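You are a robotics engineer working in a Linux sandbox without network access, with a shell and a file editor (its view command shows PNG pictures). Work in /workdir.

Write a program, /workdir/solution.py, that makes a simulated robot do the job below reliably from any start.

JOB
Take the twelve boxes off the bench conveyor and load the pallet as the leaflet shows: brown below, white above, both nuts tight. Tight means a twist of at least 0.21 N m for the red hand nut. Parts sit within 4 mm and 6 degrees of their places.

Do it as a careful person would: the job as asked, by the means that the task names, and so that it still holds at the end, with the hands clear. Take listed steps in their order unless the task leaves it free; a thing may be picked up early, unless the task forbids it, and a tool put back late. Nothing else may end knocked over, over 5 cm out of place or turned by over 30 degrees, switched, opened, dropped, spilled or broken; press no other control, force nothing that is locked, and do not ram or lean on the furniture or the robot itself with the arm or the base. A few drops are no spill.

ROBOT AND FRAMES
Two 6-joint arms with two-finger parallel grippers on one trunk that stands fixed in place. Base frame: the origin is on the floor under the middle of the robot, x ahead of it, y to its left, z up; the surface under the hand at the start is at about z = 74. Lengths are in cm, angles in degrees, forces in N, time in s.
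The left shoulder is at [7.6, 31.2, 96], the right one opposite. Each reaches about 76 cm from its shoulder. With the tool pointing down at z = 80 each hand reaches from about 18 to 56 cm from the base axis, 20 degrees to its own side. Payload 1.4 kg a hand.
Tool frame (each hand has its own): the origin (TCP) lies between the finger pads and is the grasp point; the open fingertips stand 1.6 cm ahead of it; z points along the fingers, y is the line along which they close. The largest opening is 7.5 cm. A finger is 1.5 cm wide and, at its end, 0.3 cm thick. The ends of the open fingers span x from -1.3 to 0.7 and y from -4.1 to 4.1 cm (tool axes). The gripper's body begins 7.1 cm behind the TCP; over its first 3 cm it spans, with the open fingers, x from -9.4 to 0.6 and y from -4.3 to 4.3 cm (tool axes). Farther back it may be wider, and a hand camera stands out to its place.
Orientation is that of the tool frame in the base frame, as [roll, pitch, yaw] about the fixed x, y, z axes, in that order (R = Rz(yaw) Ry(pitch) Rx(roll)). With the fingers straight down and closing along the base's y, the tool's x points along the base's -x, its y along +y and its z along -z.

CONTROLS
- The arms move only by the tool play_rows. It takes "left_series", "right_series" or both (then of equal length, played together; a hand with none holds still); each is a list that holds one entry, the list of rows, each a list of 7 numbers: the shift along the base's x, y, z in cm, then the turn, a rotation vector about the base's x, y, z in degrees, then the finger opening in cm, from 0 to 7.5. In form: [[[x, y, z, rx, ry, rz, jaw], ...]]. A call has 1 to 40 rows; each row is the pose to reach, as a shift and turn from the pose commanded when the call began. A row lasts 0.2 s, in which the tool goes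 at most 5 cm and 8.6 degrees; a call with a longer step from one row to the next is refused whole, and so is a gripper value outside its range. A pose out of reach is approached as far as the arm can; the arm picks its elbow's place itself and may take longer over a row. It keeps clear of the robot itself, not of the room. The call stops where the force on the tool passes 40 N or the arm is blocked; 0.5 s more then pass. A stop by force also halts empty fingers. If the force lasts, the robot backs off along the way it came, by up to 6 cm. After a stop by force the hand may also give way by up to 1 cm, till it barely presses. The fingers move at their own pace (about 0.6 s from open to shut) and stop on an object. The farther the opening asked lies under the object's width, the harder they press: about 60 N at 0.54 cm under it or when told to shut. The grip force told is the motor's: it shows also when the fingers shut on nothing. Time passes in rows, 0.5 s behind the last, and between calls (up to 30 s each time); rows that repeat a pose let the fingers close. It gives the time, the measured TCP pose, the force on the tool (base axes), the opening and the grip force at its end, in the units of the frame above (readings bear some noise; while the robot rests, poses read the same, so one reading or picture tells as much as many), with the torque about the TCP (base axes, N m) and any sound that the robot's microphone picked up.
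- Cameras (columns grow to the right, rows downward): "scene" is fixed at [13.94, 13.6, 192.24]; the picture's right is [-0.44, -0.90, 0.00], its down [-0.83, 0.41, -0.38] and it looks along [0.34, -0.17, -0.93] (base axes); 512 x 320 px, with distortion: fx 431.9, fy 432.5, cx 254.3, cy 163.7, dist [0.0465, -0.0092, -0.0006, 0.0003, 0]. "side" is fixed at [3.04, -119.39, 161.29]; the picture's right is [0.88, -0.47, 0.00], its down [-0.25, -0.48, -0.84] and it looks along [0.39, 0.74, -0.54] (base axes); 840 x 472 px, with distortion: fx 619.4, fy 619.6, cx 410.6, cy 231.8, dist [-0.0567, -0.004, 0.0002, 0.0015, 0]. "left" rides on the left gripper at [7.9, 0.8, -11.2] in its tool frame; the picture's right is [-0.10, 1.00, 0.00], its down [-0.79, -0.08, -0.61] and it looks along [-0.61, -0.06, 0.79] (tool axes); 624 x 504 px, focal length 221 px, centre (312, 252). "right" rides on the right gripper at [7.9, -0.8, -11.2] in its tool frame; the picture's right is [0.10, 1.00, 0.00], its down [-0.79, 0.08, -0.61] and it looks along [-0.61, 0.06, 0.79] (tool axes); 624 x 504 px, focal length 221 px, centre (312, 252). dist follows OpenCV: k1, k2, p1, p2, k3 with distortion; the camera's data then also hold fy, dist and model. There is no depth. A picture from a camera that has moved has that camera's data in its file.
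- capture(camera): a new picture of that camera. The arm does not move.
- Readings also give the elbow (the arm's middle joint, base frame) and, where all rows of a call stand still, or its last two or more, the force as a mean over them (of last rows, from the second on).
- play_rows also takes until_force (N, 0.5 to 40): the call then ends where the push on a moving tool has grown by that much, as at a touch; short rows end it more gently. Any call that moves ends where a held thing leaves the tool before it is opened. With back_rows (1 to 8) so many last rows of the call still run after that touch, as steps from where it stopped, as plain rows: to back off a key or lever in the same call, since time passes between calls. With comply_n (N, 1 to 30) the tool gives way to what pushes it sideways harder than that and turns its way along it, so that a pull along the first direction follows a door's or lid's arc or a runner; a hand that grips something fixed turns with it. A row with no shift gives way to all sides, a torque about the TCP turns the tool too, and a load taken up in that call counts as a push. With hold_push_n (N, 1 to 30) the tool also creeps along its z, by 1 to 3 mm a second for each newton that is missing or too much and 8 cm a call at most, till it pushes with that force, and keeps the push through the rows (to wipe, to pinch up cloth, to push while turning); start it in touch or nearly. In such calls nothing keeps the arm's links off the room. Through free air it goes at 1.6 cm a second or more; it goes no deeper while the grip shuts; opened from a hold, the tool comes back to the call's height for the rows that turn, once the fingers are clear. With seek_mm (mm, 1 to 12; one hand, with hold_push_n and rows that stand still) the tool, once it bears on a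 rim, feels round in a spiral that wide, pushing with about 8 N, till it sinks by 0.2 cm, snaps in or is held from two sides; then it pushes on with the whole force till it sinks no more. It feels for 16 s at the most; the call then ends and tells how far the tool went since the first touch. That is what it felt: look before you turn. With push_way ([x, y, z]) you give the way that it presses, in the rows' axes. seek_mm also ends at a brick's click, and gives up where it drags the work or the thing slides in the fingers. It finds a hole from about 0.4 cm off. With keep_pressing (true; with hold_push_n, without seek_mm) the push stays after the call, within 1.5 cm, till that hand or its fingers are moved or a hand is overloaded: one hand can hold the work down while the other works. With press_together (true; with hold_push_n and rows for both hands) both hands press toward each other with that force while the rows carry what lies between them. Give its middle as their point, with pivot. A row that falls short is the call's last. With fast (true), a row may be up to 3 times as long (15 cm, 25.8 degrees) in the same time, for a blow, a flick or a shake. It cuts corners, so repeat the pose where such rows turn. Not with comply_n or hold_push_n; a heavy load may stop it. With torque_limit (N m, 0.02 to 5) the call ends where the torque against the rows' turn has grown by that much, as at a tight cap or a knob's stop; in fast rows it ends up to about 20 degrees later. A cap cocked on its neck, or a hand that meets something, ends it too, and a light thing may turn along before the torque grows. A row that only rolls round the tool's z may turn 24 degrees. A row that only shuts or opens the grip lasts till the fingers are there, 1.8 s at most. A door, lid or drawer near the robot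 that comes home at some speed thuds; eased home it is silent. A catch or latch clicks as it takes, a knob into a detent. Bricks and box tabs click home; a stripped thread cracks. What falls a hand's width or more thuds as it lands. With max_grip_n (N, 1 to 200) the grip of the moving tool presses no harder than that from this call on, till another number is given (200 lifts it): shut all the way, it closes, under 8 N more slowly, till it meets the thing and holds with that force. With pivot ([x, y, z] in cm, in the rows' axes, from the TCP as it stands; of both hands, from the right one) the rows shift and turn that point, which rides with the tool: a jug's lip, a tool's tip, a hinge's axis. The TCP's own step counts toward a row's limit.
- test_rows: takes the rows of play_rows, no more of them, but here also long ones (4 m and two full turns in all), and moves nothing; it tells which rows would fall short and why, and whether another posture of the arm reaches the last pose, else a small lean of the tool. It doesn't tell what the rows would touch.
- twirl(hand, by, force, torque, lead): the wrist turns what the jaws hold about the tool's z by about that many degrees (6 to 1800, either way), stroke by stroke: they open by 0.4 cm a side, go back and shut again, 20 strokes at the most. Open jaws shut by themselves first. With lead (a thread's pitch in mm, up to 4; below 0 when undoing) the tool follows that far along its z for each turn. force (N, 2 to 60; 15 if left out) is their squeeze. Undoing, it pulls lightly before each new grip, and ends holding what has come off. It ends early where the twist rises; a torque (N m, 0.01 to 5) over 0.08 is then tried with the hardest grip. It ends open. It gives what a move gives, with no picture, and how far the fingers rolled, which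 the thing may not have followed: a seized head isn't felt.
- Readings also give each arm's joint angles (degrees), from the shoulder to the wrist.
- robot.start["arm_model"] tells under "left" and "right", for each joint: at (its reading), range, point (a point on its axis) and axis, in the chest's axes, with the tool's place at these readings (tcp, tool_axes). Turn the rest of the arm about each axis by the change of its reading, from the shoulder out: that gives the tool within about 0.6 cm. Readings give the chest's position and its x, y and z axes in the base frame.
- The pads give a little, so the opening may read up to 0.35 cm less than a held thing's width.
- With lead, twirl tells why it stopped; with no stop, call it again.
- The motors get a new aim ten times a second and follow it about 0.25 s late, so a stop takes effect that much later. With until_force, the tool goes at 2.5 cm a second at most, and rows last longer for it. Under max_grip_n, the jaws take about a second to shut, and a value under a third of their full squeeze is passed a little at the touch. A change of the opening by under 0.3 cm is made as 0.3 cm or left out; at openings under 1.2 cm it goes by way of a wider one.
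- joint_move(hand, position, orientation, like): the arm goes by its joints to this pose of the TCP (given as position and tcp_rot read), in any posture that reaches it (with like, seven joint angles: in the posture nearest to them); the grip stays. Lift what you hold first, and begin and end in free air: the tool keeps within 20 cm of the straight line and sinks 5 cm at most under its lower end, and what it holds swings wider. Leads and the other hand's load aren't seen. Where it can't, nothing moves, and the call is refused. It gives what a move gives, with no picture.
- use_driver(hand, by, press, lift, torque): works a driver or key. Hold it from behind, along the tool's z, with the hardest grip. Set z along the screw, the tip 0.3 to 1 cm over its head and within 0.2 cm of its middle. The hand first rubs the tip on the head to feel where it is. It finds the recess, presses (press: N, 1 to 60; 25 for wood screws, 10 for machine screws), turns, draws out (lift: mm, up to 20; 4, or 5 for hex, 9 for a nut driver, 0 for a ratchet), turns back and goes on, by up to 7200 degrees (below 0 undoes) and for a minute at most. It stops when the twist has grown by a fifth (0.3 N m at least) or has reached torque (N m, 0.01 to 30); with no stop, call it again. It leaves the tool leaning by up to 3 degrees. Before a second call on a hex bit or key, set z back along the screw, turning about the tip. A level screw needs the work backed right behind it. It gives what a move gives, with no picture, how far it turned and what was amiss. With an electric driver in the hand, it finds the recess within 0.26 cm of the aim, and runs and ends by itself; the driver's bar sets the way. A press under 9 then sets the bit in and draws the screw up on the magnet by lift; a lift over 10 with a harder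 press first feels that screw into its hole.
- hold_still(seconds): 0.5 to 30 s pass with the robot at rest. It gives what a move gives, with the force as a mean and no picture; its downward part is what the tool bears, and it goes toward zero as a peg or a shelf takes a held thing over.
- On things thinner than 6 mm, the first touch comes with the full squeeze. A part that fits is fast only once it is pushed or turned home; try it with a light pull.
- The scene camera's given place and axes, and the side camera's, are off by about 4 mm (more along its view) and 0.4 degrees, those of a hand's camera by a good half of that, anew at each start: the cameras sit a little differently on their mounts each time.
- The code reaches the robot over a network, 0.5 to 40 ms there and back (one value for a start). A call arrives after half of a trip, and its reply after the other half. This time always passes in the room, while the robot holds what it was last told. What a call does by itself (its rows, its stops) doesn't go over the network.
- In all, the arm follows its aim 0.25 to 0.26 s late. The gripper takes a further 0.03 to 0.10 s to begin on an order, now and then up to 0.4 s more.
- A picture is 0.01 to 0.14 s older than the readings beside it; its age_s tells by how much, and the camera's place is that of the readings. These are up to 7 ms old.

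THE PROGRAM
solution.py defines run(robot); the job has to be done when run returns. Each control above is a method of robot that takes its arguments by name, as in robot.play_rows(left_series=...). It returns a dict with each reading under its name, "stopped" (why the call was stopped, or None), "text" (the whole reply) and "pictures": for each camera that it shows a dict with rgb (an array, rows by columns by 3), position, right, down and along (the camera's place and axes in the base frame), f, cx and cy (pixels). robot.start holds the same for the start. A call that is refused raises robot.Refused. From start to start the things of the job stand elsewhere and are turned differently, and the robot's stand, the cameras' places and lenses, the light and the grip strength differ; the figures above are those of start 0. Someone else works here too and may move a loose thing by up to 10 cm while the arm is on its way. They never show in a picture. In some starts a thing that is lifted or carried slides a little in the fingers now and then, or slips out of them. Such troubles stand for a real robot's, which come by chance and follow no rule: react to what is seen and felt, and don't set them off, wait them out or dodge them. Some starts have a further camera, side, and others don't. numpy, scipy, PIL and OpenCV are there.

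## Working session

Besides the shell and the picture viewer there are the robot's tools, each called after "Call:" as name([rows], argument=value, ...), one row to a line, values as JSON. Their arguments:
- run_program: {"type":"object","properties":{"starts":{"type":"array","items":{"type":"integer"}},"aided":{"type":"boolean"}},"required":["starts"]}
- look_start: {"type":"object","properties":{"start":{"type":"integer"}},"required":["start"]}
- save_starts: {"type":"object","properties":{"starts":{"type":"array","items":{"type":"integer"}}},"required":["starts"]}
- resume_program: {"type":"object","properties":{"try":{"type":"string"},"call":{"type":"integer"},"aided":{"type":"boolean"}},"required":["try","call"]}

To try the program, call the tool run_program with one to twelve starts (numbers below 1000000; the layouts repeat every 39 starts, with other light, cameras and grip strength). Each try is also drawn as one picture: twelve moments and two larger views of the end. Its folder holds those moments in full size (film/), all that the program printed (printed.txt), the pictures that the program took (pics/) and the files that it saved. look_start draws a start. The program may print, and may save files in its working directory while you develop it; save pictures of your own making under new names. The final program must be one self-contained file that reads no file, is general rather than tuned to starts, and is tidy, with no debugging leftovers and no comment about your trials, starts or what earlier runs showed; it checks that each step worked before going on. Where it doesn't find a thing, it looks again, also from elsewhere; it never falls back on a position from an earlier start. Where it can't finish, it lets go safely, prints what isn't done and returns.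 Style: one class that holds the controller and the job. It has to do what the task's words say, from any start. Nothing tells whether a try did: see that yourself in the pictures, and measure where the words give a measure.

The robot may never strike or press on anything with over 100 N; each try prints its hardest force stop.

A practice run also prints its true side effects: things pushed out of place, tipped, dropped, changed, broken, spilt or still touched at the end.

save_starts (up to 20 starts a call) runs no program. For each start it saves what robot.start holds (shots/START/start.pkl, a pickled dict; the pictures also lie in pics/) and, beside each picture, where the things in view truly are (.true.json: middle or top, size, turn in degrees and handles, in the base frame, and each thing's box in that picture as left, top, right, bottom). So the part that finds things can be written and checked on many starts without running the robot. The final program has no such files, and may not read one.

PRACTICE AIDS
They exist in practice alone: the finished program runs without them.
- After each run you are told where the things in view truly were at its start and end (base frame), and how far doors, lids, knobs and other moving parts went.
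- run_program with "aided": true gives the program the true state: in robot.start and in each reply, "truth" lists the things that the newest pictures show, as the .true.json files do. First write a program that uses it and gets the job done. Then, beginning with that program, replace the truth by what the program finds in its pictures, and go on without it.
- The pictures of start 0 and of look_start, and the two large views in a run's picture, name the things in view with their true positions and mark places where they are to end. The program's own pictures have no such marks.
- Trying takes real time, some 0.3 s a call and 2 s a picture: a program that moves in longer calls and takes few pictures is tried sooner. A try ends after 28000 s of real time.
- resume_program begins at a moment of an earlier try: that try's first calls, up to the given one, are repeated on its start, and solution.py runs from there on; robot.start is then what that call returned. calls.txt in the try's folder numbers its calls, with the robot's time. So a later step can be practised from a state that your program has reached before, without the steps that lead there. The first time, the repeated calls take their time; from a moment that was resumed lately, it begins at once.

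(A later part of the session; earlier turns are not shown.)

```bash
cd /workdir/src; wc -l *.py; cat build.sh; cat p8a_nuts.py
```

```text
    27 _res.py
    31 devtail.py
   182 p1_geometry.py
   154 p2_parts.py
   243 p3_vision.py
   421 p4_model.py
   164 p5_move.py
   158 p6_plan.py
   236 p7_hands.py
    69 p8_pallet.py
    56 p8a_nuts.py
   101 p9_job.py
    10 x1.py
     2 x2.py
    19 x3.py
    11 x4.py
  1884 total
#!/bin/sh
# build.sh [experiment.py]: dev build; build.sh final: clean build
cd /workdir/src
if [ "$1" = final ]; then cat p[0-9]*.py | grep -v '# DEV$' > ../solution.py; else cat p[0-9]*.py devtail.py ${1:-x_all.py} > ../solution.py; fi
python -c "import ast;ast.parse(open('/workdir/solution.py').read())" && wc -l ../solution.py

    # ---- tightening

    def best_stroke(self, name, seat):
        """The easiest way to turn a nut: the hand, and its poses along one stroke in the pallet's frame."""
        strokes, yaws = [], -np.arange(0, 360, 7.5)
        for hand, tilt in product(SIDE, range(0, 33, 4)):
            holds = seat.local @ spin(z=yaws) @ shift(z=1.25 + tilt / 90) @ spin(y=tilt) @ DOWN @ shift(z=-PINCH)
            tools = self.world("pallet") @ holds
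            cost, _ = self.stances(hand, tools, shift(z=1) @ tools, np.full(len(yaws), NUT[0]), self.solids([name]))
            for first, count in product(range(len(yaws)), (6, 12, 18, 24)):
                k = (first + np.arange(count + 1)) % len(yaws)
                strokes.append(Record(cost=cost[k].max() + 120 / count + (tilt / 14) ** 2, hand=hand, holds=holds[k]))
        stroke = cheapest(strokes)
        say('STROKE', name, stroke.hand, stroke.cost, len(stroke.holds), stroke.holds[0, :3, 2])  # DEV
        if np.isinf(stroke.cost):
            raise RuntimeError(f"no arm can turn {name}")
        return stroke

    def turn_once(self, hand, name, tools):
        """Grip a nut, turn it through the tool poses or till it is tight, and go back. Tells angle and twist."""
        self.close_on(hand, name, NUT[0], FULL_GRIP)
        done = twist = 0
        while done < len(tools) - 1 and twist < TIGHT:
            ahead = tools[done + 1:done + (5 if twist < SNUG else 2)]
            reply = self.glide(hand, *shift(z=-0.2) @ ahead, pace=2, free=False)
            done += len(ahead)
            lag = difference(tools[done], self.world(hand))[5]
            twist = (WRIST_STIFFNESS * lag + reply[hand + "_torque"][2]) / 2
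            say('  turn', done, difference(tools[done], self.world(hand)), np.array(reply[hand + "_torque"]), twist, self.opening[hand])  # DEV
        self.glide(hand, self.world(hand), jaw=NUT[0] + 2.2, hold=1, free=False)
        self.glide(hand, *tools[done::-1], pace=2, hold=1)
        return abs(difference(tools[0], tools[1])[5]) * done, twist

    def tighten(self, rod):
        """Run the nut on a rod down and tighten it. It is done when a fresh grip meets the same twist again."""
        seat = Record(parent="pallet", local=shift(*rod, NUT_LEVEL))
        name = min(NUTS, key=lambda nut: norm((self.world(nut) - self.world("pallet") @ seat.local)[:3, 3]))
        stroke = self.best_stroke(name, seat)
        hand, turned, twists = stroke.hand, 0, [0]
        approach = inverse(self.world(name)) @ self.world("pallet") @ stroke.holds[0]
        self.come_over(hand, name, approach, NUT[0] + 2.2)
        self.reach_down(hand, self.world("pallet") @ stroke.holds[0])
        while min(twists[-2:]) < TIGHT:
            if turned > 8 * 360:
                raise RuntimeError(f"{name} does not get tight")
            angle, twist = self.turn_once(hand, name, self.world("pallet") @ stroke.holds)
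            turned += angle
            twists.append(twist)
            self.doubt(name, (0.02, 0.02, angle / 1500, 0.5, 0.5, 0))
            if turned % 360 < angle or twist >= TIGHT:
                self.confirm(self.look(hand), name)
                say('  height', turned, self.local[name][:3, 3] - seat.local[:3, 3])  # DEV
        if self.local[name][2, 3] > NUT_LEVEL + THREAD_RUN / 2:
            raise RuntimeError(f"{name} sticks above the lid")
        print(f"{name} holds a twist of {twists[-1]:.2f} N m")
```

```bash
cd /workdir/src; cat p1_geometry.py p2_parts.py
```

```text
"""Load the coupon pallet: brown boxes, layer plate, white boxes, corner posts, lid and hand nuts.

The program keeps a 3-D model of the bench. Every picture is compared with a drawing of that model,
and a Kalman filter corrects the poses of the parts together with the errors of arms and cameras.
Grips and paths are planned in the model; each step is checked by sight and by where the hand rests.

Lengths are in cm, angles in degrees. A pose is a 4 x 4 matrix; most helpers take stacks of them.
"""
from collections import Counter
from contextlib import suppress
from itertools import product
from types import SimpleNamespace as Record

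import cv2
import numpy as np
from numpy.linalg import norm, solve
from scipy.sparse.csgraph import dijkstra
from scipy.spatial.transform import Rotation

# ------------------------------------------------------------------------------------------ poses


def vector(x, y, z):
    return np.stack(np.broadcast_arrays(x, y, z), -1).astype(float)


def pose(R=np.eye(3), p=(0, 0, 0)):
    T = np.zeros(np.broadcast_shapes(np.shape(R)[:-2], np.shape(p)[:-1]) + (4, 4))
    T[..., :3, :3], T[..., :3, 3], T[..., 3, 3] = R, p, 1
    return T


def shift(x=0, y=0, z=0):
    return pose(p=vector(x, y, z))


def spin(x=0, y=0, z=0):
    v = vector(x, y, z)
    return pose(Rotation.from_rotvec(v.reshape(-1, 3), degrees=True).as_matrix().reshape(*v.shape, 3))


def inverse(T):
    R = np.swapaxes(T[..., :3, :3], -1, -2)
    return pose(R, -(R @ T[..., :3, 3:])[..., 0])


def carry(T, points):
    """Points given in the frame T, in the frame that T is given in."""
    return points @ np.swapaxes(T[..., :3, :3], -1, -2) + T[..., None, :3, 3]


def difference(A, B):
    """Shift and rotation vector that lead from pose A to pose B, in the outer axes."""
    R = B[..., :3, :3] @ np.swapaxes(A[..., :3, :3], -1, -2)
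    turn = Rotation.from_matrix(R.reshape(-1, 3, 3)).as_rotvec(degrees=True).reshape(R.shape[:-1])
    return np.concatenate([B[..., :3, 3] - A[..., :3, 3], turn], -1)


def moved(T, step):
    """The pose T after a shift and turn such as difference gives."""
    turn = spin(step[..., 3], step[..., 4], step[..., 5])
    return pose((turn @ T)[..., :3, :3], T[..., :3, 3] + step[..., :3])


def nearest(poses, T):
    """Of several poses, the one that is turned most like T."""
    return poses[norm(difference(poses, T)[:, 3:], axis=1).argmin()]


def twist_basis(T):
    """Matrix from a small motion of the frame T, in its own axes, to that motion about the origin."""
    R = T[:3, :3]
    return np.block([[R, np.radians(np.cross(T[:3, 3], R.T).T)], [0 * R, R]])


def heading(v):
    return np.degrees(np.arctan2(v[..., 1], v[..., 0]))


def levelled(T):
    """The pose T, turned so that its most upright axis is plumb."""
    k = np.abs(T[2, :3]).argmax()
    axis = np.cross(T[:3, k] * np.sign(T[2, k]), (0, 0, 1))
    return moved(T, np.r_[0, 0, 0, np.degrees(axis) / np.sinc(np.arcsin(norm(axis)) / np.pi)])


# ------------------------------------------------------------------------------------------- arms

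SIDE = {"left": 1, "right": -1}
OTHER = {"left": "right", "right": "left"}
SHOULDER = {hand: np.array([6, 30 * side, 96.0]) for hand, side in SIDE.items()}
SHOULDER_OUT, UPPER_ARM, FOREARM, WRIST_LINK, FOREARM_BEND = 2.0, 26.4, 25.224, 7.4, np.radians(13.761)
WRIST_TO_TCP = np.array([4.4, 0, 16.63])
# Joints: swing, shoulder, elbow, wrist pitch, wrist yaw, roll.
JOINT_MIN = np.array([-120, -60, 26, -86, -84, -115.0])
JOINT_MAX = np.array([120, 115, 165, 86, 84, 115.0])
REST = {hand: np.array([92 * side, -15, 100, 75, 0, 0]) for hand, side in SIDE.items()}
FRICTION_LAG = np.array([0.18, 0.38, 0.08, 0.22, 0.2, 0.23])
FULL_OPENING, EMPTY = 7.5, 0.7    # fingers that shut farther than EMPTY hold nothing
CAMERA_PLACE, CAMERA_SLANT = np.array([7.9, 0, -11.2]), 17    # slant: from the fingers to mid-picture
DOWN = pose(np.diag([-1.0, 1, -1]))


def arm_links(hand, joints):
    """The tool's pose, and the middles of the wrist motors and of stretches of the two long links."""
    swing, shoulder, elbow, pitch, yaw, roll = np.moveaxis(np.radians(joints), -1, 0)[..., None]
    out = np.concatenate([np.cos(swing), np.sin(swing), 0 * swing], -1)
    across = np.cross((0, 0, 1), out)
    upper, fore, link = (np.sin(a) * out + np.cos(a) * (0, 0, 1) for a in
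                         (shoulder, shoulder + elbow - FOREARM_BEND, shoulder + elbow + pitch))
    at_elbow = SHOULDER[hand] + SHOULDER_OUT * out + UPPER_ARM * upper
    at_wrist = at_elbow + FOREARM * fore + WRIST_LINK * link
    z, top = np.cos(yaw) * link + np.sin(yaw) * across, np.cross(link, across)
    x = np.sin(roll) * np.cross(top, z) - np.cos(roll) * top
    R = np.stack([x, np.cross(z, x), z], -1)
    middles = [at_wrist + 5.4 * top] + [at_elbow + k * FOREARM * fore for k in (1, 0.8, 0.6, 0.4, 0.2)]
    middles += [at_elbow - k * UPPER_ARM * upper for k in (0, 0.25, 0.5)]
    return pose(R, at_wrist + R @ WRIST_TO_TCP), np.stack(middles, -2)


def forward(hand, joints):
    return arm_links(hand, joints)[0]


def backward(hand, T):
    """Joint angles for the tool pose T; NaN where it is out of reach."""
    wrist = T[..., :3, 3] - T[..., :3, :3] @ WRIST_TO_TCP - SHOULDER[hand]
    swing = np.arctan2(wrist[..., 1], wrist[..., 0])
    cos, sin = np.cos(swing)[..., None], np.sin(swing)[..., None]
    out, up = cos * T[..., 0, :3] + sin * T[..., 1, :3], T[..., 2, :3]
    across = cos * T[..., 1, :3] - sin * T[..., 0, :3]
    rise = np.arctan2(up[..., 2], out[..., 2])
    top = np.cos(rise)[..., None] * up - np.sin(rise)[..., None] * out
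    reach = norm(wrist[..., :2], axis=-1) - SHOULDER_OUT - WRIST_LINK * np.cos(rise)
    height = wrist[..., 2] - WRIST_LINK * np.sin(rise)
    straight = (reach ** 2 + height ** 2 - UPPER_ARM ** 2 - FOREARM ** 2) / (2 * UPPER_ARM * FOREARM)
    bend = np.arccos(np.where(np.abs(straight) < 1, straight, np.nan))
    shoulder = np.arctan2(reach, height) - np.arctan2(FOREARM * np.sin(bend), UPPER_ARM + FOREARM * straight)
    elbow = bend + FOREARM_BEND
    yaw, roll = np.arcsin(across[..., 2].clip(-1, 1)), np.arctan2(top[..., 1], -top[..., 0])
    return np.degrees(np.stack([swing, shoulder, elbow, np.pi / 2 - shoulder - elbow - rise, yaw, roll], -1))


def jacobian(hand, joints):
    """Shift and turn of the tool, in base axes, per degree of each joint."""
    return difference(forward(hand, joints), forward(hand, joints + 0.01 * np.eye(6))).T / 0.01


def gravity_load(hand, joints):
    """How hard the gripper's weight bears on each joint, as a lever in units of 30 cm."""
    nudged = np.asarray(joints)[..., None, :] + np.vstack([np.zeros(6), np.eye(6)])
    height = forward(hand, nudged)[..., 2, :] @ (-4.4, 0, -13, 1)
    return np.degrees(height[..., 1:] - height[..., :1]) / 30


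def strain(joints):
    """Cost of a posture: it grows toward the ends of the joints' ranges and is infinite beyond."""
    room = np.minimum((joints - JOINT_MIN) / (1, 1, 2, 1, 1, 1), JOINT_MAX - joints)
    return np.where(room > 0, 4 / (1 + room.clip(0) / 5) ** 2, np.inf).sum(-1)


# Sections of a finger in the tool frame: z, back edge x, thickness. Its front edge is at x = 0.78.
FINGER = ((1.62, -0.5, 0.26), (0.8, -1.1, 0.4), (0, -1.7, 0.5), (-1, -2.7, 0.62), (-2, -3.7, 0.85),
          (-3, -4.9, 1.15), (-4.2, -7, 1.7), (-5.7, -9.4, 2.3))
FINGERTIPS_DOWN = DOWN @ shift(z=-FINGER[0][0])
# Spheres (x, y, z, radius) that fill the gripper's body, its motor, and the camera on its stick.
GRIPPER_BODY = np.array(
    [(x, y, -7.4, 1.3) for x in np.linspace(-8, -0.6, 5) for y in (-3.1, -1, 1, 3.1)]
    + [(-4.4, 0, z, 3) for z in (-10, -12.5, -15, -17.3)] + [(-8.2, 0, -9.5, 1.7), (8.5, 0, -12, 1.5)]
    + [(x, 0, -12, 0.45) for x in range(-1, 7)])


def gripper_spheres(hand, opening):
    """Spheres in the tool frame that fill the gripper; those far from the tips get a safety margin."""
    fingers = [(x, side * (opening + t) / 2, min(z, 1.5), t / 2) for z, back, t in FINGER for side in (-1, 1)
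               for x in np.linspace(back + t / 2, 0.78 - t / 2, int(1.9 + (0.78 - back - t) / max(t, 0.8)))]
    spheres = np.vstack([fingers, GRIPPER_BODY])
    spheres[:, 1] += 0.1 * SIDE[hand] * spheres[:, 0] * (spheres[:, 2] == -12)
    spheres[:, 3] += np.interp(-spheres[:, 2], (0, 4, 7, 12), (0, 0.2, 0.6, 1.4))
    return spheres


# ------------------------------------------------------------------------------------------ parts
# A part's frame lies in the middle of its foot, with x along its length and z up.

BENCH_TOP = 74.0
BOX, POST, NUT = (10, 3.6, 5.4), (1.6, 1.6, 11.3), (3.08, 3.08, 1.65)
SIZE = {"brown": BOX, "white": BOX, "post": POST, "nut": NUT,
        "pallet": (28.4, 16.4, 2.05), "plate": (23.5, 16.05, 0.32), "lid": (28.45, 16.45, 0.33)}
HANDLE = {"plate": (1.1, 5.5, 3.4), "lid": (7.05, 1.3, 2.7)}
DECK, POCKET_DEPTH, SOCKET_DEPTH, ROD_TOP, BELT = 2.05, 0.57, 1.6, 15.55, 5.0
PLATE_LEVEL, LID_LEVEL, NUT_LEVEL = 7.55, 13.53, 13.9
THREAD_RUN = 0.72    # a nut that is dropped on a rod rests this far above the lid
POCKETS = [(u, v) for v in (5.61, 0, -5.61) for u in (-6.17, 6.17)]
SOCKETS = [(u, v) for v in (6.61, -6.61) for u in (-12.94, 12.94)]
RODS = [(0, 5.61), (0, -5.61)]
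RACK_SLOTS = [(0, v) for v in (7.8, 2.6, -2.6, -7.8)]
# What belongs to the bench, as seen from the post rack that is bolted to it.
FURNITURE = {"bench": (23.6, -6), "conveyor": (14.68, 27.6), "leaflet": (34.6, -16.1)}
BENCH_SIZE, BELT_SIZE = (63, 115), (40, 24.3)

PAINTS = {
    "void": (105, 105, 102), "bench": (148, 119, 88), "pallet": (58, 58, 59), "plate": (78, 148, 105),
    "lid": (71, 107, 175), "post": (235, 195, 55), "nut": (175, 48, 53), "brass": (190, 150, 80),
    "bore": (38, 26, 8), "brown": (164, 133, 99), "brown tape": (140, 98, 56), "white": (202, 200, 200),
    "white tape": (180, 183, 190), "steel": (110, 97, 92), "thread": (290, 285, 280), "belt": (112, 110, 112),
    "alloy": (135, 133, 135), "motor": (55, 58, 80), "card": (170, 168, 160), "hole": (100, 82, 70),
    "label": (190, 190, 190)}
SHADE = 0.5    # brightness of an upright face, as against a level one
GLARE = {"nut": 100}    # how much white a highlight may add to a glossy paint
# Paints that mirror, or often lie in shadow.
ANY_COLOUR = ["void", "brown tape", "white tape", "steel", "thread", "brass", "bore", "hole", "belt", "bench", "card"]


def rectangle(x, y, a, b, z):
    return vector(x + a / 2 * np.array([-1, 1, 1, -1]), y + b / 2 * np.array([-1, -1, 1, 1]), z)


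def circle(x, y, radius, z, corners=12):
    angles = np.arange(corners) * 2 * np.pi / corners
    radius *= 2 / (1 + np.cos(np.pi / corners))
    return vector(x + radius * np.cos(angles), y + radius * np.sin(angles), z)


def loft(lower, upper, paint):
    """Faces (corners, paint) of the solid between two outlines: top, bottom, then the sides."""
    sides = [np.array([lower[i - 1], lower[i], upper[i], upper[i - 1]]) for i in range(len(lower))]
    return [(corners, paint) for corners in [upper, lower[::-1]] + sides]


def block(x, y, a, b, low, high, paint):
    return loft(rectangle(x, y, a, b, low), rectangle(x, y, a, b, high), paint)


def cylinder(x, y, radius, low, high, paint, corners=8):
    return loft(circle(x, y, radius, low, corners), circle(x, y, radius, high, corners), paint)


def fence(x, y, a, b, low, high, wall, chamfer, paint):
    """Faces of a wall round an a x b opening, chamfered on the inside."""
    outlines = [rectangle(x, y, a + 2 * out, b + 2 * out, z) for out, z in
                ((wall, low), (wall, high), (chamfer, high), (0, high - chamfer), (0, low))]
    return [face for lower, upper in zip(outlines, outlines[1:]) for face in loft(lower, upper, paint)[2:]]


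def mesh(faces):
    """Faces packed for drawing. Those of one paint in one plane, or round one cylinder, form a surface."""
    normals = np.array([np.cross(corners, np.roll(corners, -1, 0)).sum(0) for corners, _ in faces])
    normals /= norm(normals, axis=1, keepdims=True)
    offsets = np.array([corners[0] @ n for (corners, _), n in zip(faces, normals)])
    surfaces = {}
    planes = np.c_[normals, offsets].round(2)
    planes[[paint in ("steel", "thread", "nut") for _, paint in faces] & (planes[:, 2] == 0)] = 0
    surface = [surfaces.setdefault((paint, *plane), len(surfaces)) for (_, paint), plane in zip(faces, planes)]
    return Record(points=np.vstack([corners for corners, _ in faces]), normals=normals, offsets=offsets,
                  first=np.cumsum([0] + [len(corners) for corners, _ in faces]), surface=surface,
                  paints=[s[0] for s in surfaces], facing=np.array([s[1:4] for s in surfaces]))


def body(kind):
    """The main solid of a part, by which it is searched for."""
    if kind == "rack":
        return [face for slot in RACK_SLOTS for face in block(*slot, *POST[:2], 0.5, 0.5 + POST[2], "post")]
    if kind == "nut":
        return cylinder(0, 0, NUT[0] / 2, 0, NUT[2], kind, 16)
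    return block(0, 0, *SIZE[kind][:2], 1.5 if kind == "pallet" else 0, SIZE[kind][2], kind)


def build_meshes(pockets):
    faces = {kind: body(kind) for kind in SIZE}
    for kind in ("brown", "white"):
        tape = block(0, 0, BOX[0] + 0.02, 1.4, BOX[2] - 2.05, BOX[2] + 0.01, kind + " tape")
        faces[kind] += [tape[0], tape[2], tape[4]]
    label = block(1.75, 0, 5.2, BOX[1] + 0.02, 0.93, 4.46, "label")[3][0]
    faces["brown"] += [(carry(spin(z=turn), label), "label") for turn in (0, 180)]
    for kind in ("pallet", "plate"):
        for pocket in pockets:
            faces[kind] += fence(*pocket, 10.33, 3.92, SIZE[kind][2], SIZE[kind][2] + POCKET_DEPTH, 0.38, 0.21, kind)
    for kind, (a, b, top) in HANDLE.items():
        faces[kind] += block(0, 0, a, b, SIZE[kind][2], top, kind)
        faces[kind] += [(circle(*rod, 0.55, SIZE[kind][2] + 0.01), "hole") for rod in RODS]
    for u in (-12.8, 0, 12.8):
        faces["pallet"] += block(u, 0, 2.8, 16.3, 0, 1.5, "pallet")
    for socket in SOCKETS:
        faces["pallet"] += fence(*socket, 1.72, 1.72, DECK, DECK + SOCKET_DEPTH, 0.28, 0.11, "pallet")
    for rod in RODS:
        faces["pallet"] += cylinder(*rod, 0.38, DECK, ROD_TOP - 2.05, "steel")
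        faces["pallet"] += cylinder(*rod, 0.38, ROD_TOP - 2.05, ROD_TOP, "thread")
    faces["nut"] += [(circle(0, 0, 0.66, NUT[2] + 0.01), "brass"), (circle(0, 0, 0.45, NUT[2] + 0.02), "bore")]
    faces["rack"] = block(0, 0, 3.2, 21.6, 0, 0.4, "pallet")
    for slot in RACK_SLOTS:
        faces["rack"] += fence(*slot, 1.7, 1.7, 0.4, 2.12, 0.45, 0.11, "pallet")
    faces["conveyor"] = block(0, 0, 42.4, BELT_SIZE[1], 1, BELT, "belt")
    for solid, paint in zip(SOLIDS["conveyor"][1:], ("alloy", "alloy", "alloy", "steel", "alloy", "motor")):
        faces["conveyor"] += block(*solid, paint)
    faces["bench"] = [(rectangle(0, 0, *BENCH_SIZE, 0), "bench")]
    faces["leaflet"] = [(np.array([(0, 21, 0), (0, -21, 0), (14.8, -21, 26.3), (14.8, 21, 26.3)]), "card")]
    return {kind: mesh(kind_faces) for kind, kind_faces in faces.items()}


# Blocks (x, y, length, width, bottom, top) that the arms keep clear of.
SOLIDS = {kind: [(0, 0, a, b, 0, c)] for kind, (a, b, c) in SIZE.items()}
SOLIDS["pallet"] += [(0, 0, 23.4, 15.9, 0, DECK + POCKET_DEPTH)] + [(*rod, 0.7, 0.7, 0, ROD_TOP) for rod in RODS]
SOLIDS["pallet"] += [(*socket, 2.28, 2.28, 0, DECK + SOCKET_DEPTH) for socket in SOCKETS]
SOLIDS["plate"] = [(0, 0, *SIZE["plate"][:2], 0, 0.9), (0, 0, *HANDLE["plate"][:2], 0, HANDLE["plate"][2])]
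SOLIDS["lid"] += [(0, 0, *HANDLE["lid"][:2], 0, HANDLE["lid"][2])]
SOLIDS["rack"] = [(0, 0, 3.2, 21.6, 0, 0.4), (0, 0, 2.6, 18.2, 0, 2.12)]
SOLIDS["conveyor"] = [(0, 0, 43.4, 27.2, 0, BELT), (0, 12.88, 43.4, 1.44, 0.5, 5.2), (0, -12.88, 43.4, 1.44, 0.5, 5.2),
                      (-20, 0, 0.3, 27.2, BELT, 7.4), (0, 0, 40, 0.3, BELT, 6.44),
                      (25.2, 10.6, 6.6, 6.4, 0, 7), (25, 0, 5, 15, 1, 6)]
SOLIDS["bench"] = [(0, 0, BENCH_SIZE[0], 3 * BENCH_SIZE[1], -20, 0)]
SOLIDS["leaflet"] = [(10 + 1.12 * k, 0, 20, 42, 0, 2 * k + 2) for k in range(13)]
SOLIDS["trunk"] = [(0, 0, 32.6, 90, 60, 85.3), (0, 0, 23.5, 70, 60, 98), (0, 0, 24, 24, 0, 170)]
MESHES, FAR_MESHES = build_meshes(POCKETS), build_meshes([])    # from afar the pockets do not show


def clearance(points, radii, solids):
    """Smallest gap between spheres (along the last axis but one) and blocks; at most about 6 cm."""
    flat = np.ascontiguousarray(points.reshape(-1, 3).T, np.float32)
    middle, extent = (flat.max(1) + flat.min(1)) / 2, np.ptp(flat, axis=1) / 2
    gap = np.full(flat.shape[1], 10, np.float32)
    for R, p, half in solids:
        if (np.abs(R @ middle + p[:, 0]) - np.abs(R) @ extent - half[:, 0]).max() < 6:
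            out = np.abs(R @ flat + p) - half
            gap = np.minimum(gap, np.sqrt((out.clip(0) ** 2).sum(0)) + np.minimum(out.max(0), 0))
    return (gap.reshape(points.shape[:-1]) - radii).min(-1)


def hull_points(kind, spacing=1.3):
    """A grid of points on the outside of a part's main block."""
    a, b, c = SIZE[kind]
    axes = [np.linspace(-0.5, 0.5, int(length / spacing + 1.7)) for length in (a, b, c)]
    grid = vector(*np.meshgrid(*axes)).reshape(-1, 3)
    return (grid[np.abs(grid).max(1) == 0.5] + (0, 0, 0.5)) * (a, b, c)
```

```bash
cd /workdir/src; cat p3_vision.py
```

```text
# ----------------------------------------------------------------------------------------- vision

# Brightness and two colour differences: edges are compared in these.
OPPONENT = np.array([[0.58, 0.58, 0.58], [1.4, -1.4, 0], [0.8, 0.8, -1.6]], np.float32).T


def likeness(rgb, colour, glare=0):
    """From 0 to 1: how well pixels pass for a colour, lit or shaded, pale or strong."""
    rgb = rgb - (rgb.min(-1) - np.min(colour, -1)).clip(0, glare)[..., None]
    light, due = (np.sum(c, axis=-1, keepdims=True) + 60 for c in (rgb, colour))
    tint = (np.asarray(colour) + 20) / due - 1 / 3
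    off, strength = (rgb + 20) / light - 1 / 3 - tint, norm(tint, axis=-1)
    along = (off * tint).sum(-1) / (strength + 1e-6)
    hue = ((off ** 2).sum(-1) - along ** 2) / (0.04 + 0.08 * strength) ** 2
    shading = np.log(light / due)[..., 0] / np.maximum(0.6, 0.3 + 3 * strength)
    return np.exp(-hue - (along / (0.04 + 0.36 * strength)) ** 4 - shading ** 4)


def neutralized(rgb):
    """The picture without its colour cast."""
    pixels, gain = rgb[::3, ::3].reshape(-1, 3).astype(float), np.ones(3)
    for width in (0.3, 0.2, 0.12):
        grey = pixels[(np.ptp(pixels * gain, axis=1) < width * pixels.max(1)) & (np.abs(pixels.max(1) - 150) < 90)]
        if len(grey) > 200:
            gain = np.median(grey.mean(1, keepdims=True) / grey, axis=0)
    return (rgb * gain).astype(np.float32)


def project(view, points, eye=None):
    seen = carry(inverse(view.eye if eye is None else eye), points)
    return seen[..., :2] / seen[..., 2:].clip(0.5) * view.focal + view.centre


def sample(image, pixels):
    return cv2.remap(image, pixels.astype(np.float32), None, cv2.INTER_LINEAR, borderMode=cv2.BORDER_REPLICATE)


def in_front(corners):
    """The part of a polygon that lies more than 1 cm ahead of the camera."""
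    kept = []
    for a, b in zip(corners, np.roll(corners, -1, 0)):
        if a[2] >= 1:
            kept.append(a)
        if (a[2] >= 1) != (b[2] >= 1):
            kept.append(a + (b - a) * (1 - a[2]) / (b[2] - a[2]))
    return np.array(kept)


def render(view, items):
    """Draw (mesh, pose) items at twice the picture's resolution, as surface numbers and inverse depths."""
    rows, columns = 2 * np.array(view.rgb.shape[:2])
    focal, centre = (2 * view.focal).astype(np.float32), (2 * view.centre + 0.5).astype(np.float32)
    ids, near = np.zeros((rows, columns), np.int16), np.zeros((rows, columns), np.float32)
    paints, owner, upward, edges = ["void"], [-1], [1.0], [np.zeros((0, 7))]
    for number, (shape, T) in enumerate(items):
        T_seen, base = inverse(view.eye) @ T, len(paints)
        points, normals = carry(T_seen, shape.points), shape.normals @ T_seen[:3, :3].T
        offsets = shape.offsets + normals @ T_seen[:3, 3]
        paints += shape.paints
        owner += [number] * len(shape.paints)
        upward += list(shape.facing @ T[2, :3])
        ahead = np.maximum.reduceat(points[:, 2], shape.first[:-1]) > 1
        for face in np.flatnonzero((offsets < -1e-3) & ahead):
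            corners = points[shape.first[face]:shape.first[face + 1]]
            if corners[:, 2].min() < 1:
                corners = in_front(corners)
            uv = corners[:, :2] / corners[:, 2:] * focal + centre
            left, top = np.maximum(np.ceil(uv.min(0)), 0).astype(int)
            right, bottom = np.minimum(np.ceil(uv.max(0)), (columns, rows)).astype(int)
            if left >= right or top >= bottom:
                continue
            following = np.arange(1, len(uv) + 1) % len(uv)
            run, drop = (uv[following] - uv).T
            x, y = np.arange(left, right, dtype=np.float32), np.arange(top, bottom, dtype=np.float32)[:, None]
            crossing = (uv[:, 0] + (y - uv[:, 1]) * run / np.where(drop == 0, 1, drop)).astype(np.float32)
            a, b, c = (normals[face] / offsets[face]).astype(np.float32)
            nearness = (x - centre[0]) * a / focal[0] + ((y - centre[1]) * b / focal[1] + c)
            window = np.s_[top:bottom, left:right]
            shown = (x >= crossing[:, drop > 0].max(1)[:, None]) & (x < crossing[:, drop < 0].min(1)[:, None])
            shown &= nearness > near[window]
            np.copyto(near[window], nearness, where=shown)
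            ids[window][shown] = base + shape.surface[face]
            edges.append(np.column_stack([corners, corners[following], [base + shape.surface[face]] * len(uv)]))
    shaded = np.array([PAINTS[p] for p in paints]) * (SHADE + (1 - SHADE) * np.clip(upward, 0, 1))[:, None]
    return Record(ids=ids, near=near, paints=paints, colours=shaded, owner=np.array(owner), edges=np.vstack(edges))


def edge_points(view, drawing, spacing=4):
    """Points along the visible edges of a drawing: pixel, outward normal, place in space and owner."""
    def at(layer, pixels):
        index = np.rint(2 * pixels + 0.5).astype(int).clip(0, np.array(layer.shape[::-1]) - 1)
        return layer[index[:, 1], index[:, 0]]

    edges = drawing.edges
    start, end = (edges[:, k:k + 2] / edges[:, k + 2:k + 3] * view.focal + view.centre for k in (0, 3))
    length = norm(end - start, axis=1)
    count = np.where(length > 1, np.clip(length // spacing, 1, 600), 0).astype(int)
    i = np.repeat(np.arange(len(edges)), count)
    t = (np.arange(len(i)) - np.repeat(np.cumsum(count) - count, count) + 0.5) / count[i]
    uv = start[i] + (end - start)[i] * t[:, None]
    nearness = (1 - t) / edges[i, 2] + t / edges[i, 5]
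    normal = (end - start)[i, ::-1] * (-1, 1) / length[i, None]
    inner, outer = edges[i, 6].astype(int), at(drawing.ids, uv + 0.5 * normal)
    k = np.flatnonzero((at(drawing.ids, uv - 0.5 * normal) == inner) & (outer != inner)
                       & (at(drawing.near, uv + 0.5 * normal) < 1.02 * nearness) & at(view.clear, uv / 2 - 0.25))
    cells = np.c_[uv[k] // (0.75 * spacing), np.minimum(inner, outer)[k], np.maximum(inner, outer)[k]]
    k = k[np.unique(cells, axis=0, return_index=True)[1]]
    seen = np.c_[(uv[k] - view.centre) / view.focal, np.ones(len(k))] / nearness[k, None]
    # Shifts count in pixels, or in coarser steps so near the camera that the model's own faults would show.
    coarse = (view.focal[0] * 0.065 * nearness[k, None]).clip(1)
    # Steps that each point moves along its normal, per unit of a motion about the origin.
    pull = normal[k] * view.focal / seen[:, 2:] / coarse
    pull = np.c_[pull, -(pull * seen[:, :2]).sum(1) / seen[:, 2]] @ view.eye[:3, :3].T
    places = carry(view.eye, seen)
    return Record(uv=uv[k], normal=normal[k], coarse=coarse, span=np.minimum(length[i[k]], spacing),
                  places=places, slope=np.c_[pull, np.radians(np.cross(places, pull))],
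                  owner=drawing.owner[inner[k]], beyond=drawing.owner[outer[k]])


def paint(view, drawing, patch):
    """The drawing as a picture. Each patch of a surface takes the colour seen there, if that is like its own."""
    def mean_colours(labels, presumed):
        labels = labels[::2, ::2][pure]
        area = np.bincount(labels, minlength=len(presumed))
        total = np.stack([np.bincount(labels, channel, len(presumed)) for channel in pixels.T], 1)
        return (total + 4 * presumed) / (area[:, None] + 4), area

    kernel = np.ones((3, 3), np.uint8)
    pure = (cv2.erode(drawing.ids, kernel) == cv2.dilate(drawing.ids, kernel))[::2, ::2] & view.clear
    pixels = view.rgb[pure]
    seen, area = mean_colours(drawing.ids, drawing.colours)
    plain = ~np.isin(drawing.paints, ANY_COLOUR)
    drawing.area = area * plain
    drawing.likeness = likeness(seen, drawing.colours, [GLARE.get(p, 0) for p in drawing.paints])
    trust = np.where(plain, (2 * drawing.likeness).clip(0, 1), 1)[:, None]
    rows, columns = (np.arange(n, dtype=np.int32) // (2 * patch) for n in drawing.ids.shape)
    labels = (rows[:, None] * (columns[-1] + 1) + columns) * len(seen) + drawing.ids
    used = np.bincount(labels.ravel()) > 0
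    labels, surface = np.take(np.cumsum(used) - 1, labels), np.flatnonzero(used) % len(seen)
    colours = trust[surface] * mean_colours(labels, seen[surface])[0] + ((1 - trust) * drawing.colours)[surface]
    picture = np.take(colours.astype(np.float32), labels, 0)
    return cv2.GaussianBlur(cv2.resize(picture, None, fx=0.5, fy=0.5, interpolation=cv2.INTER_AREA), (0, 0), 0.6)


def match_edges(view, drawn, edges, reach):
    """For each edge point, the four best shifts along its normal to a like edge in the picture."""
    def steps(image, half):
        line = edges.uv[:, None] + np.arange(-half - 0.5, half + 1)[:, None] * (edges.normal * edges.coarse)[:, None]
        along = (edges.normal[:, ::-1] * (1, -1) * edges.span[:, None] / 3)[:, None]
        return np.diff(sum(sample(image, line + k * along) for k in (-1, 0, 1)) / 3, axis=1) @ OPPONENT

    taper = np.array([0.35, 0.85, 1, 0.85, 0.35], np.float32)
    wanted = steps(drawn, 2)
    found = np.lib.stride_tricks.sliding_window_view(steps(view.rgb, reach + 3), 5, axis=1)
    contrast = np.sqrt(np.einsum("nkc,k->n", wanted ** 2, taper))[:, None] + 1e-3
    response = np.einsum("ndck,nkc->nd", found, wanted * taper[:, None]) / contrast
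    quality = response / np.sqrt(np.einsum("ndck,k->nd", found ** 2, taper) + 9 + (0.3 * contrast) ** 2)
    before, peak, after = response[:, :-2], response[:, 1:-1], response[:, 2:]
    quality = quality[:, 1:-1] * np.minimum(1, (3 * contrast + 5) / peak.clip(1)) ** 0.5
    quality *= (peak > before) & (peak >= after) & (contrast > 3)
    fraction = ((before - after) / (2 * np.minimum(before - 2 * peak + after, -1e-6))).clip(-0.5, 0.5)
    best = np.argsort(-quality, axis=1)[:, :4]
    edges.contrast = contrast[:, 0]
    edges.shifts = np.take_along_axis(np.arange(-reach, reach + 1) + fraction, best, 1)
    edges.merit = ((np.take_along_axis(quality, best, 1) - 0.45) / 0.45).clip(0, 1) ** 2


def fit_motion(slope, shifts, merit, mean, covariance, reach, random):
    """The motion of one part that best explains its edge matches, given a prior.

    Returns the evidence as an information matrix and vector, and how well each edge point agrees.
    """
    def votes(motions, blur):
        return merit * np.exp(-0.5 * ((shifts - (motions @ slope.T)[..., None]) / blur).astype(np.float32) ** 2)

    root, motion = np.linalg.cholesky(covariance), mean
    if norm(slope @ root) > 0.8 * len(slope) ** 0.5 and reach > 3:
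        # Random search, in steps that move the edges by a few pixels at most.
        _, gain, axes = np.linalg.svd(slope @ root / len(slope) ** 0.5, full_matrices=False)
        trials = np.array([np.zeros(6), -solve(root, mean)])
        for stride, blur in ((reach / 2.5, 2), (reach / 6, 1.4), (reach / 12, 1)):
            strides = random.normal(size=(160, 6)) * np.minimum(stride / reach * 3, stride / (gain + 1e-9))
            trials = np.vstack([trials, trials[np.arange(160) % len(trials)] + strides @ axes])
            support = votes(mean + trials @ root.T, blur).max(2).sum(1)
            trials = trials[np.argsort((trials ** 2).sum(1) / 2 - support)[:8]]
        motion = mean + root @ trials[0]
    for blur in (1.5, 1.5, 1, 1, 0.7, 0.7):
        vote = votes(motion, blur)
        agreement = vote.sum(1) / (vote.sum(1) + 0.25)
        weighted = slope.T * agreement / 0.8 ** 2
        matrix, evidence = weighted @ slope, weighted @ ((vote * shifts).sum(1) / (vote.sum(1) + 1e-9))
        motion = mean + covariance @ solve(np.eye(6) + matrix @ covariance, evidence - matrix @ mean)
    return matrix, evidence, agreement


def weakest_agreement(agreement, normals):
    """Mean agreement of a part's edges across the direction in which they agree least."""
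    agreeing, all_edges = normals.T * agreement @ normals + 0.5 * np.eye(2), normals.T @ normals + np.eye(2)
    return np.linalg.eigvals(solve(all_edges, agreeing)).real.min()


def gradients(image, blur=1.0):
    """Colour gradients along x and y, scaled so that all clear edges count alike."""
    smooth = cv2.GaussianBlur(image, (0, 0), blur) @ OPPONENT
    slopes = np.dstack([cv2.Sobel(smooth, -1, 1, 0, scale=1 / 8), cv2.Sobel(smooth, -1, 0, 1, scale=1 / 8)])
    return slopes / np.sqrt((slopes ** 2).sum(2, keepdims=True) + 36)


def align_pictures(view, drawn, edges, covariance, random):
    """The motion of the camera, in its own axes, that best lays the drawing's edges over the picture's."""
    k = random.permutation(len(edges.uv))[:500]
    root, trials = np.linalg.cholesky(covariance), np.zeros((1, 6))
    for blur, stride, count in ((3.5, 1.3, 6000), (3, 0.3, 2000), (2, 0.2, 1500), (1.5, 0.1, 1500)):
        trials = trials[np.arange(count) % len(trials)] + stride * random.normal(size=(count, 6))
        pixels = project(view, edges.places[k], view.eye @ moved(np.eye(4), trials @ root.T))
        seen, wanted = gradients(view.rgb, blur) * view.clear[..., None], gradients(drawn, blur)
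        score = sum((sample(seen[..., c:c + 3], pixels) * sample(wanted[..., c:c + 3], edges.uv[None, k])).sum((1, 2))
                    for c in (0, 3))
        trials = trials[np.argsort((trials ** 2).sum(1) / 2 - score)[:int(40 * stride)]]
    return root @ trials[0]


def resemblance(view, faces, poses, colour_maps, slopes_x, slopes_y):
    """From 0 to 1 for each pose: how well a solid there fits the picture, by colour and by edges.

    colour_maps tells how like the solid each pixel is, in light and in shade.
    """
    shape, eye = mesh(faces), carry(inverse(poses), view.eye[None, :3, 3])[:, 0]
    colour = area = edge = outline = 1e-6
    for (corners, _), normal, offset in zip(faces, shape.normals, shape.offsets):
        pixels, facing = project(view, carry(poses, corners)).astype(np.float32), eye @ normal > offset
        middle, run = pixels.mean(1, keepdims=True), np.roll(pixels, -1, 1) - pixels
        size = facing * np.abs((pixels[..., 0] * run[..., 1] - pixels[..., 1] * run[..., 0]).sum(1))
        lit, shaded = sum(sample(colour_maps, middle + k * (pixels - middle)).mean(1) for k in (0.55, 0.8)).T / 2
        colour = colour + size * np.where(poses[:, 2, :3] @ normal > 0.5, lit, shaded)
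        for t in (0.15, 0.5, 0.85):
            across = (sample(slopes_x, pixels + t * run) * run[..., 1:]
                      - sample(slopes_y, pixels + t * run) * run[..., :1])
            edge = edge + facing * norm(across, axis=2).sum(1) / 3
        area, outline = area + size, outline + facing * norm(run, axis=2).sum(1)
    return colour / (area + 1) * edge / (outline + 1)
```

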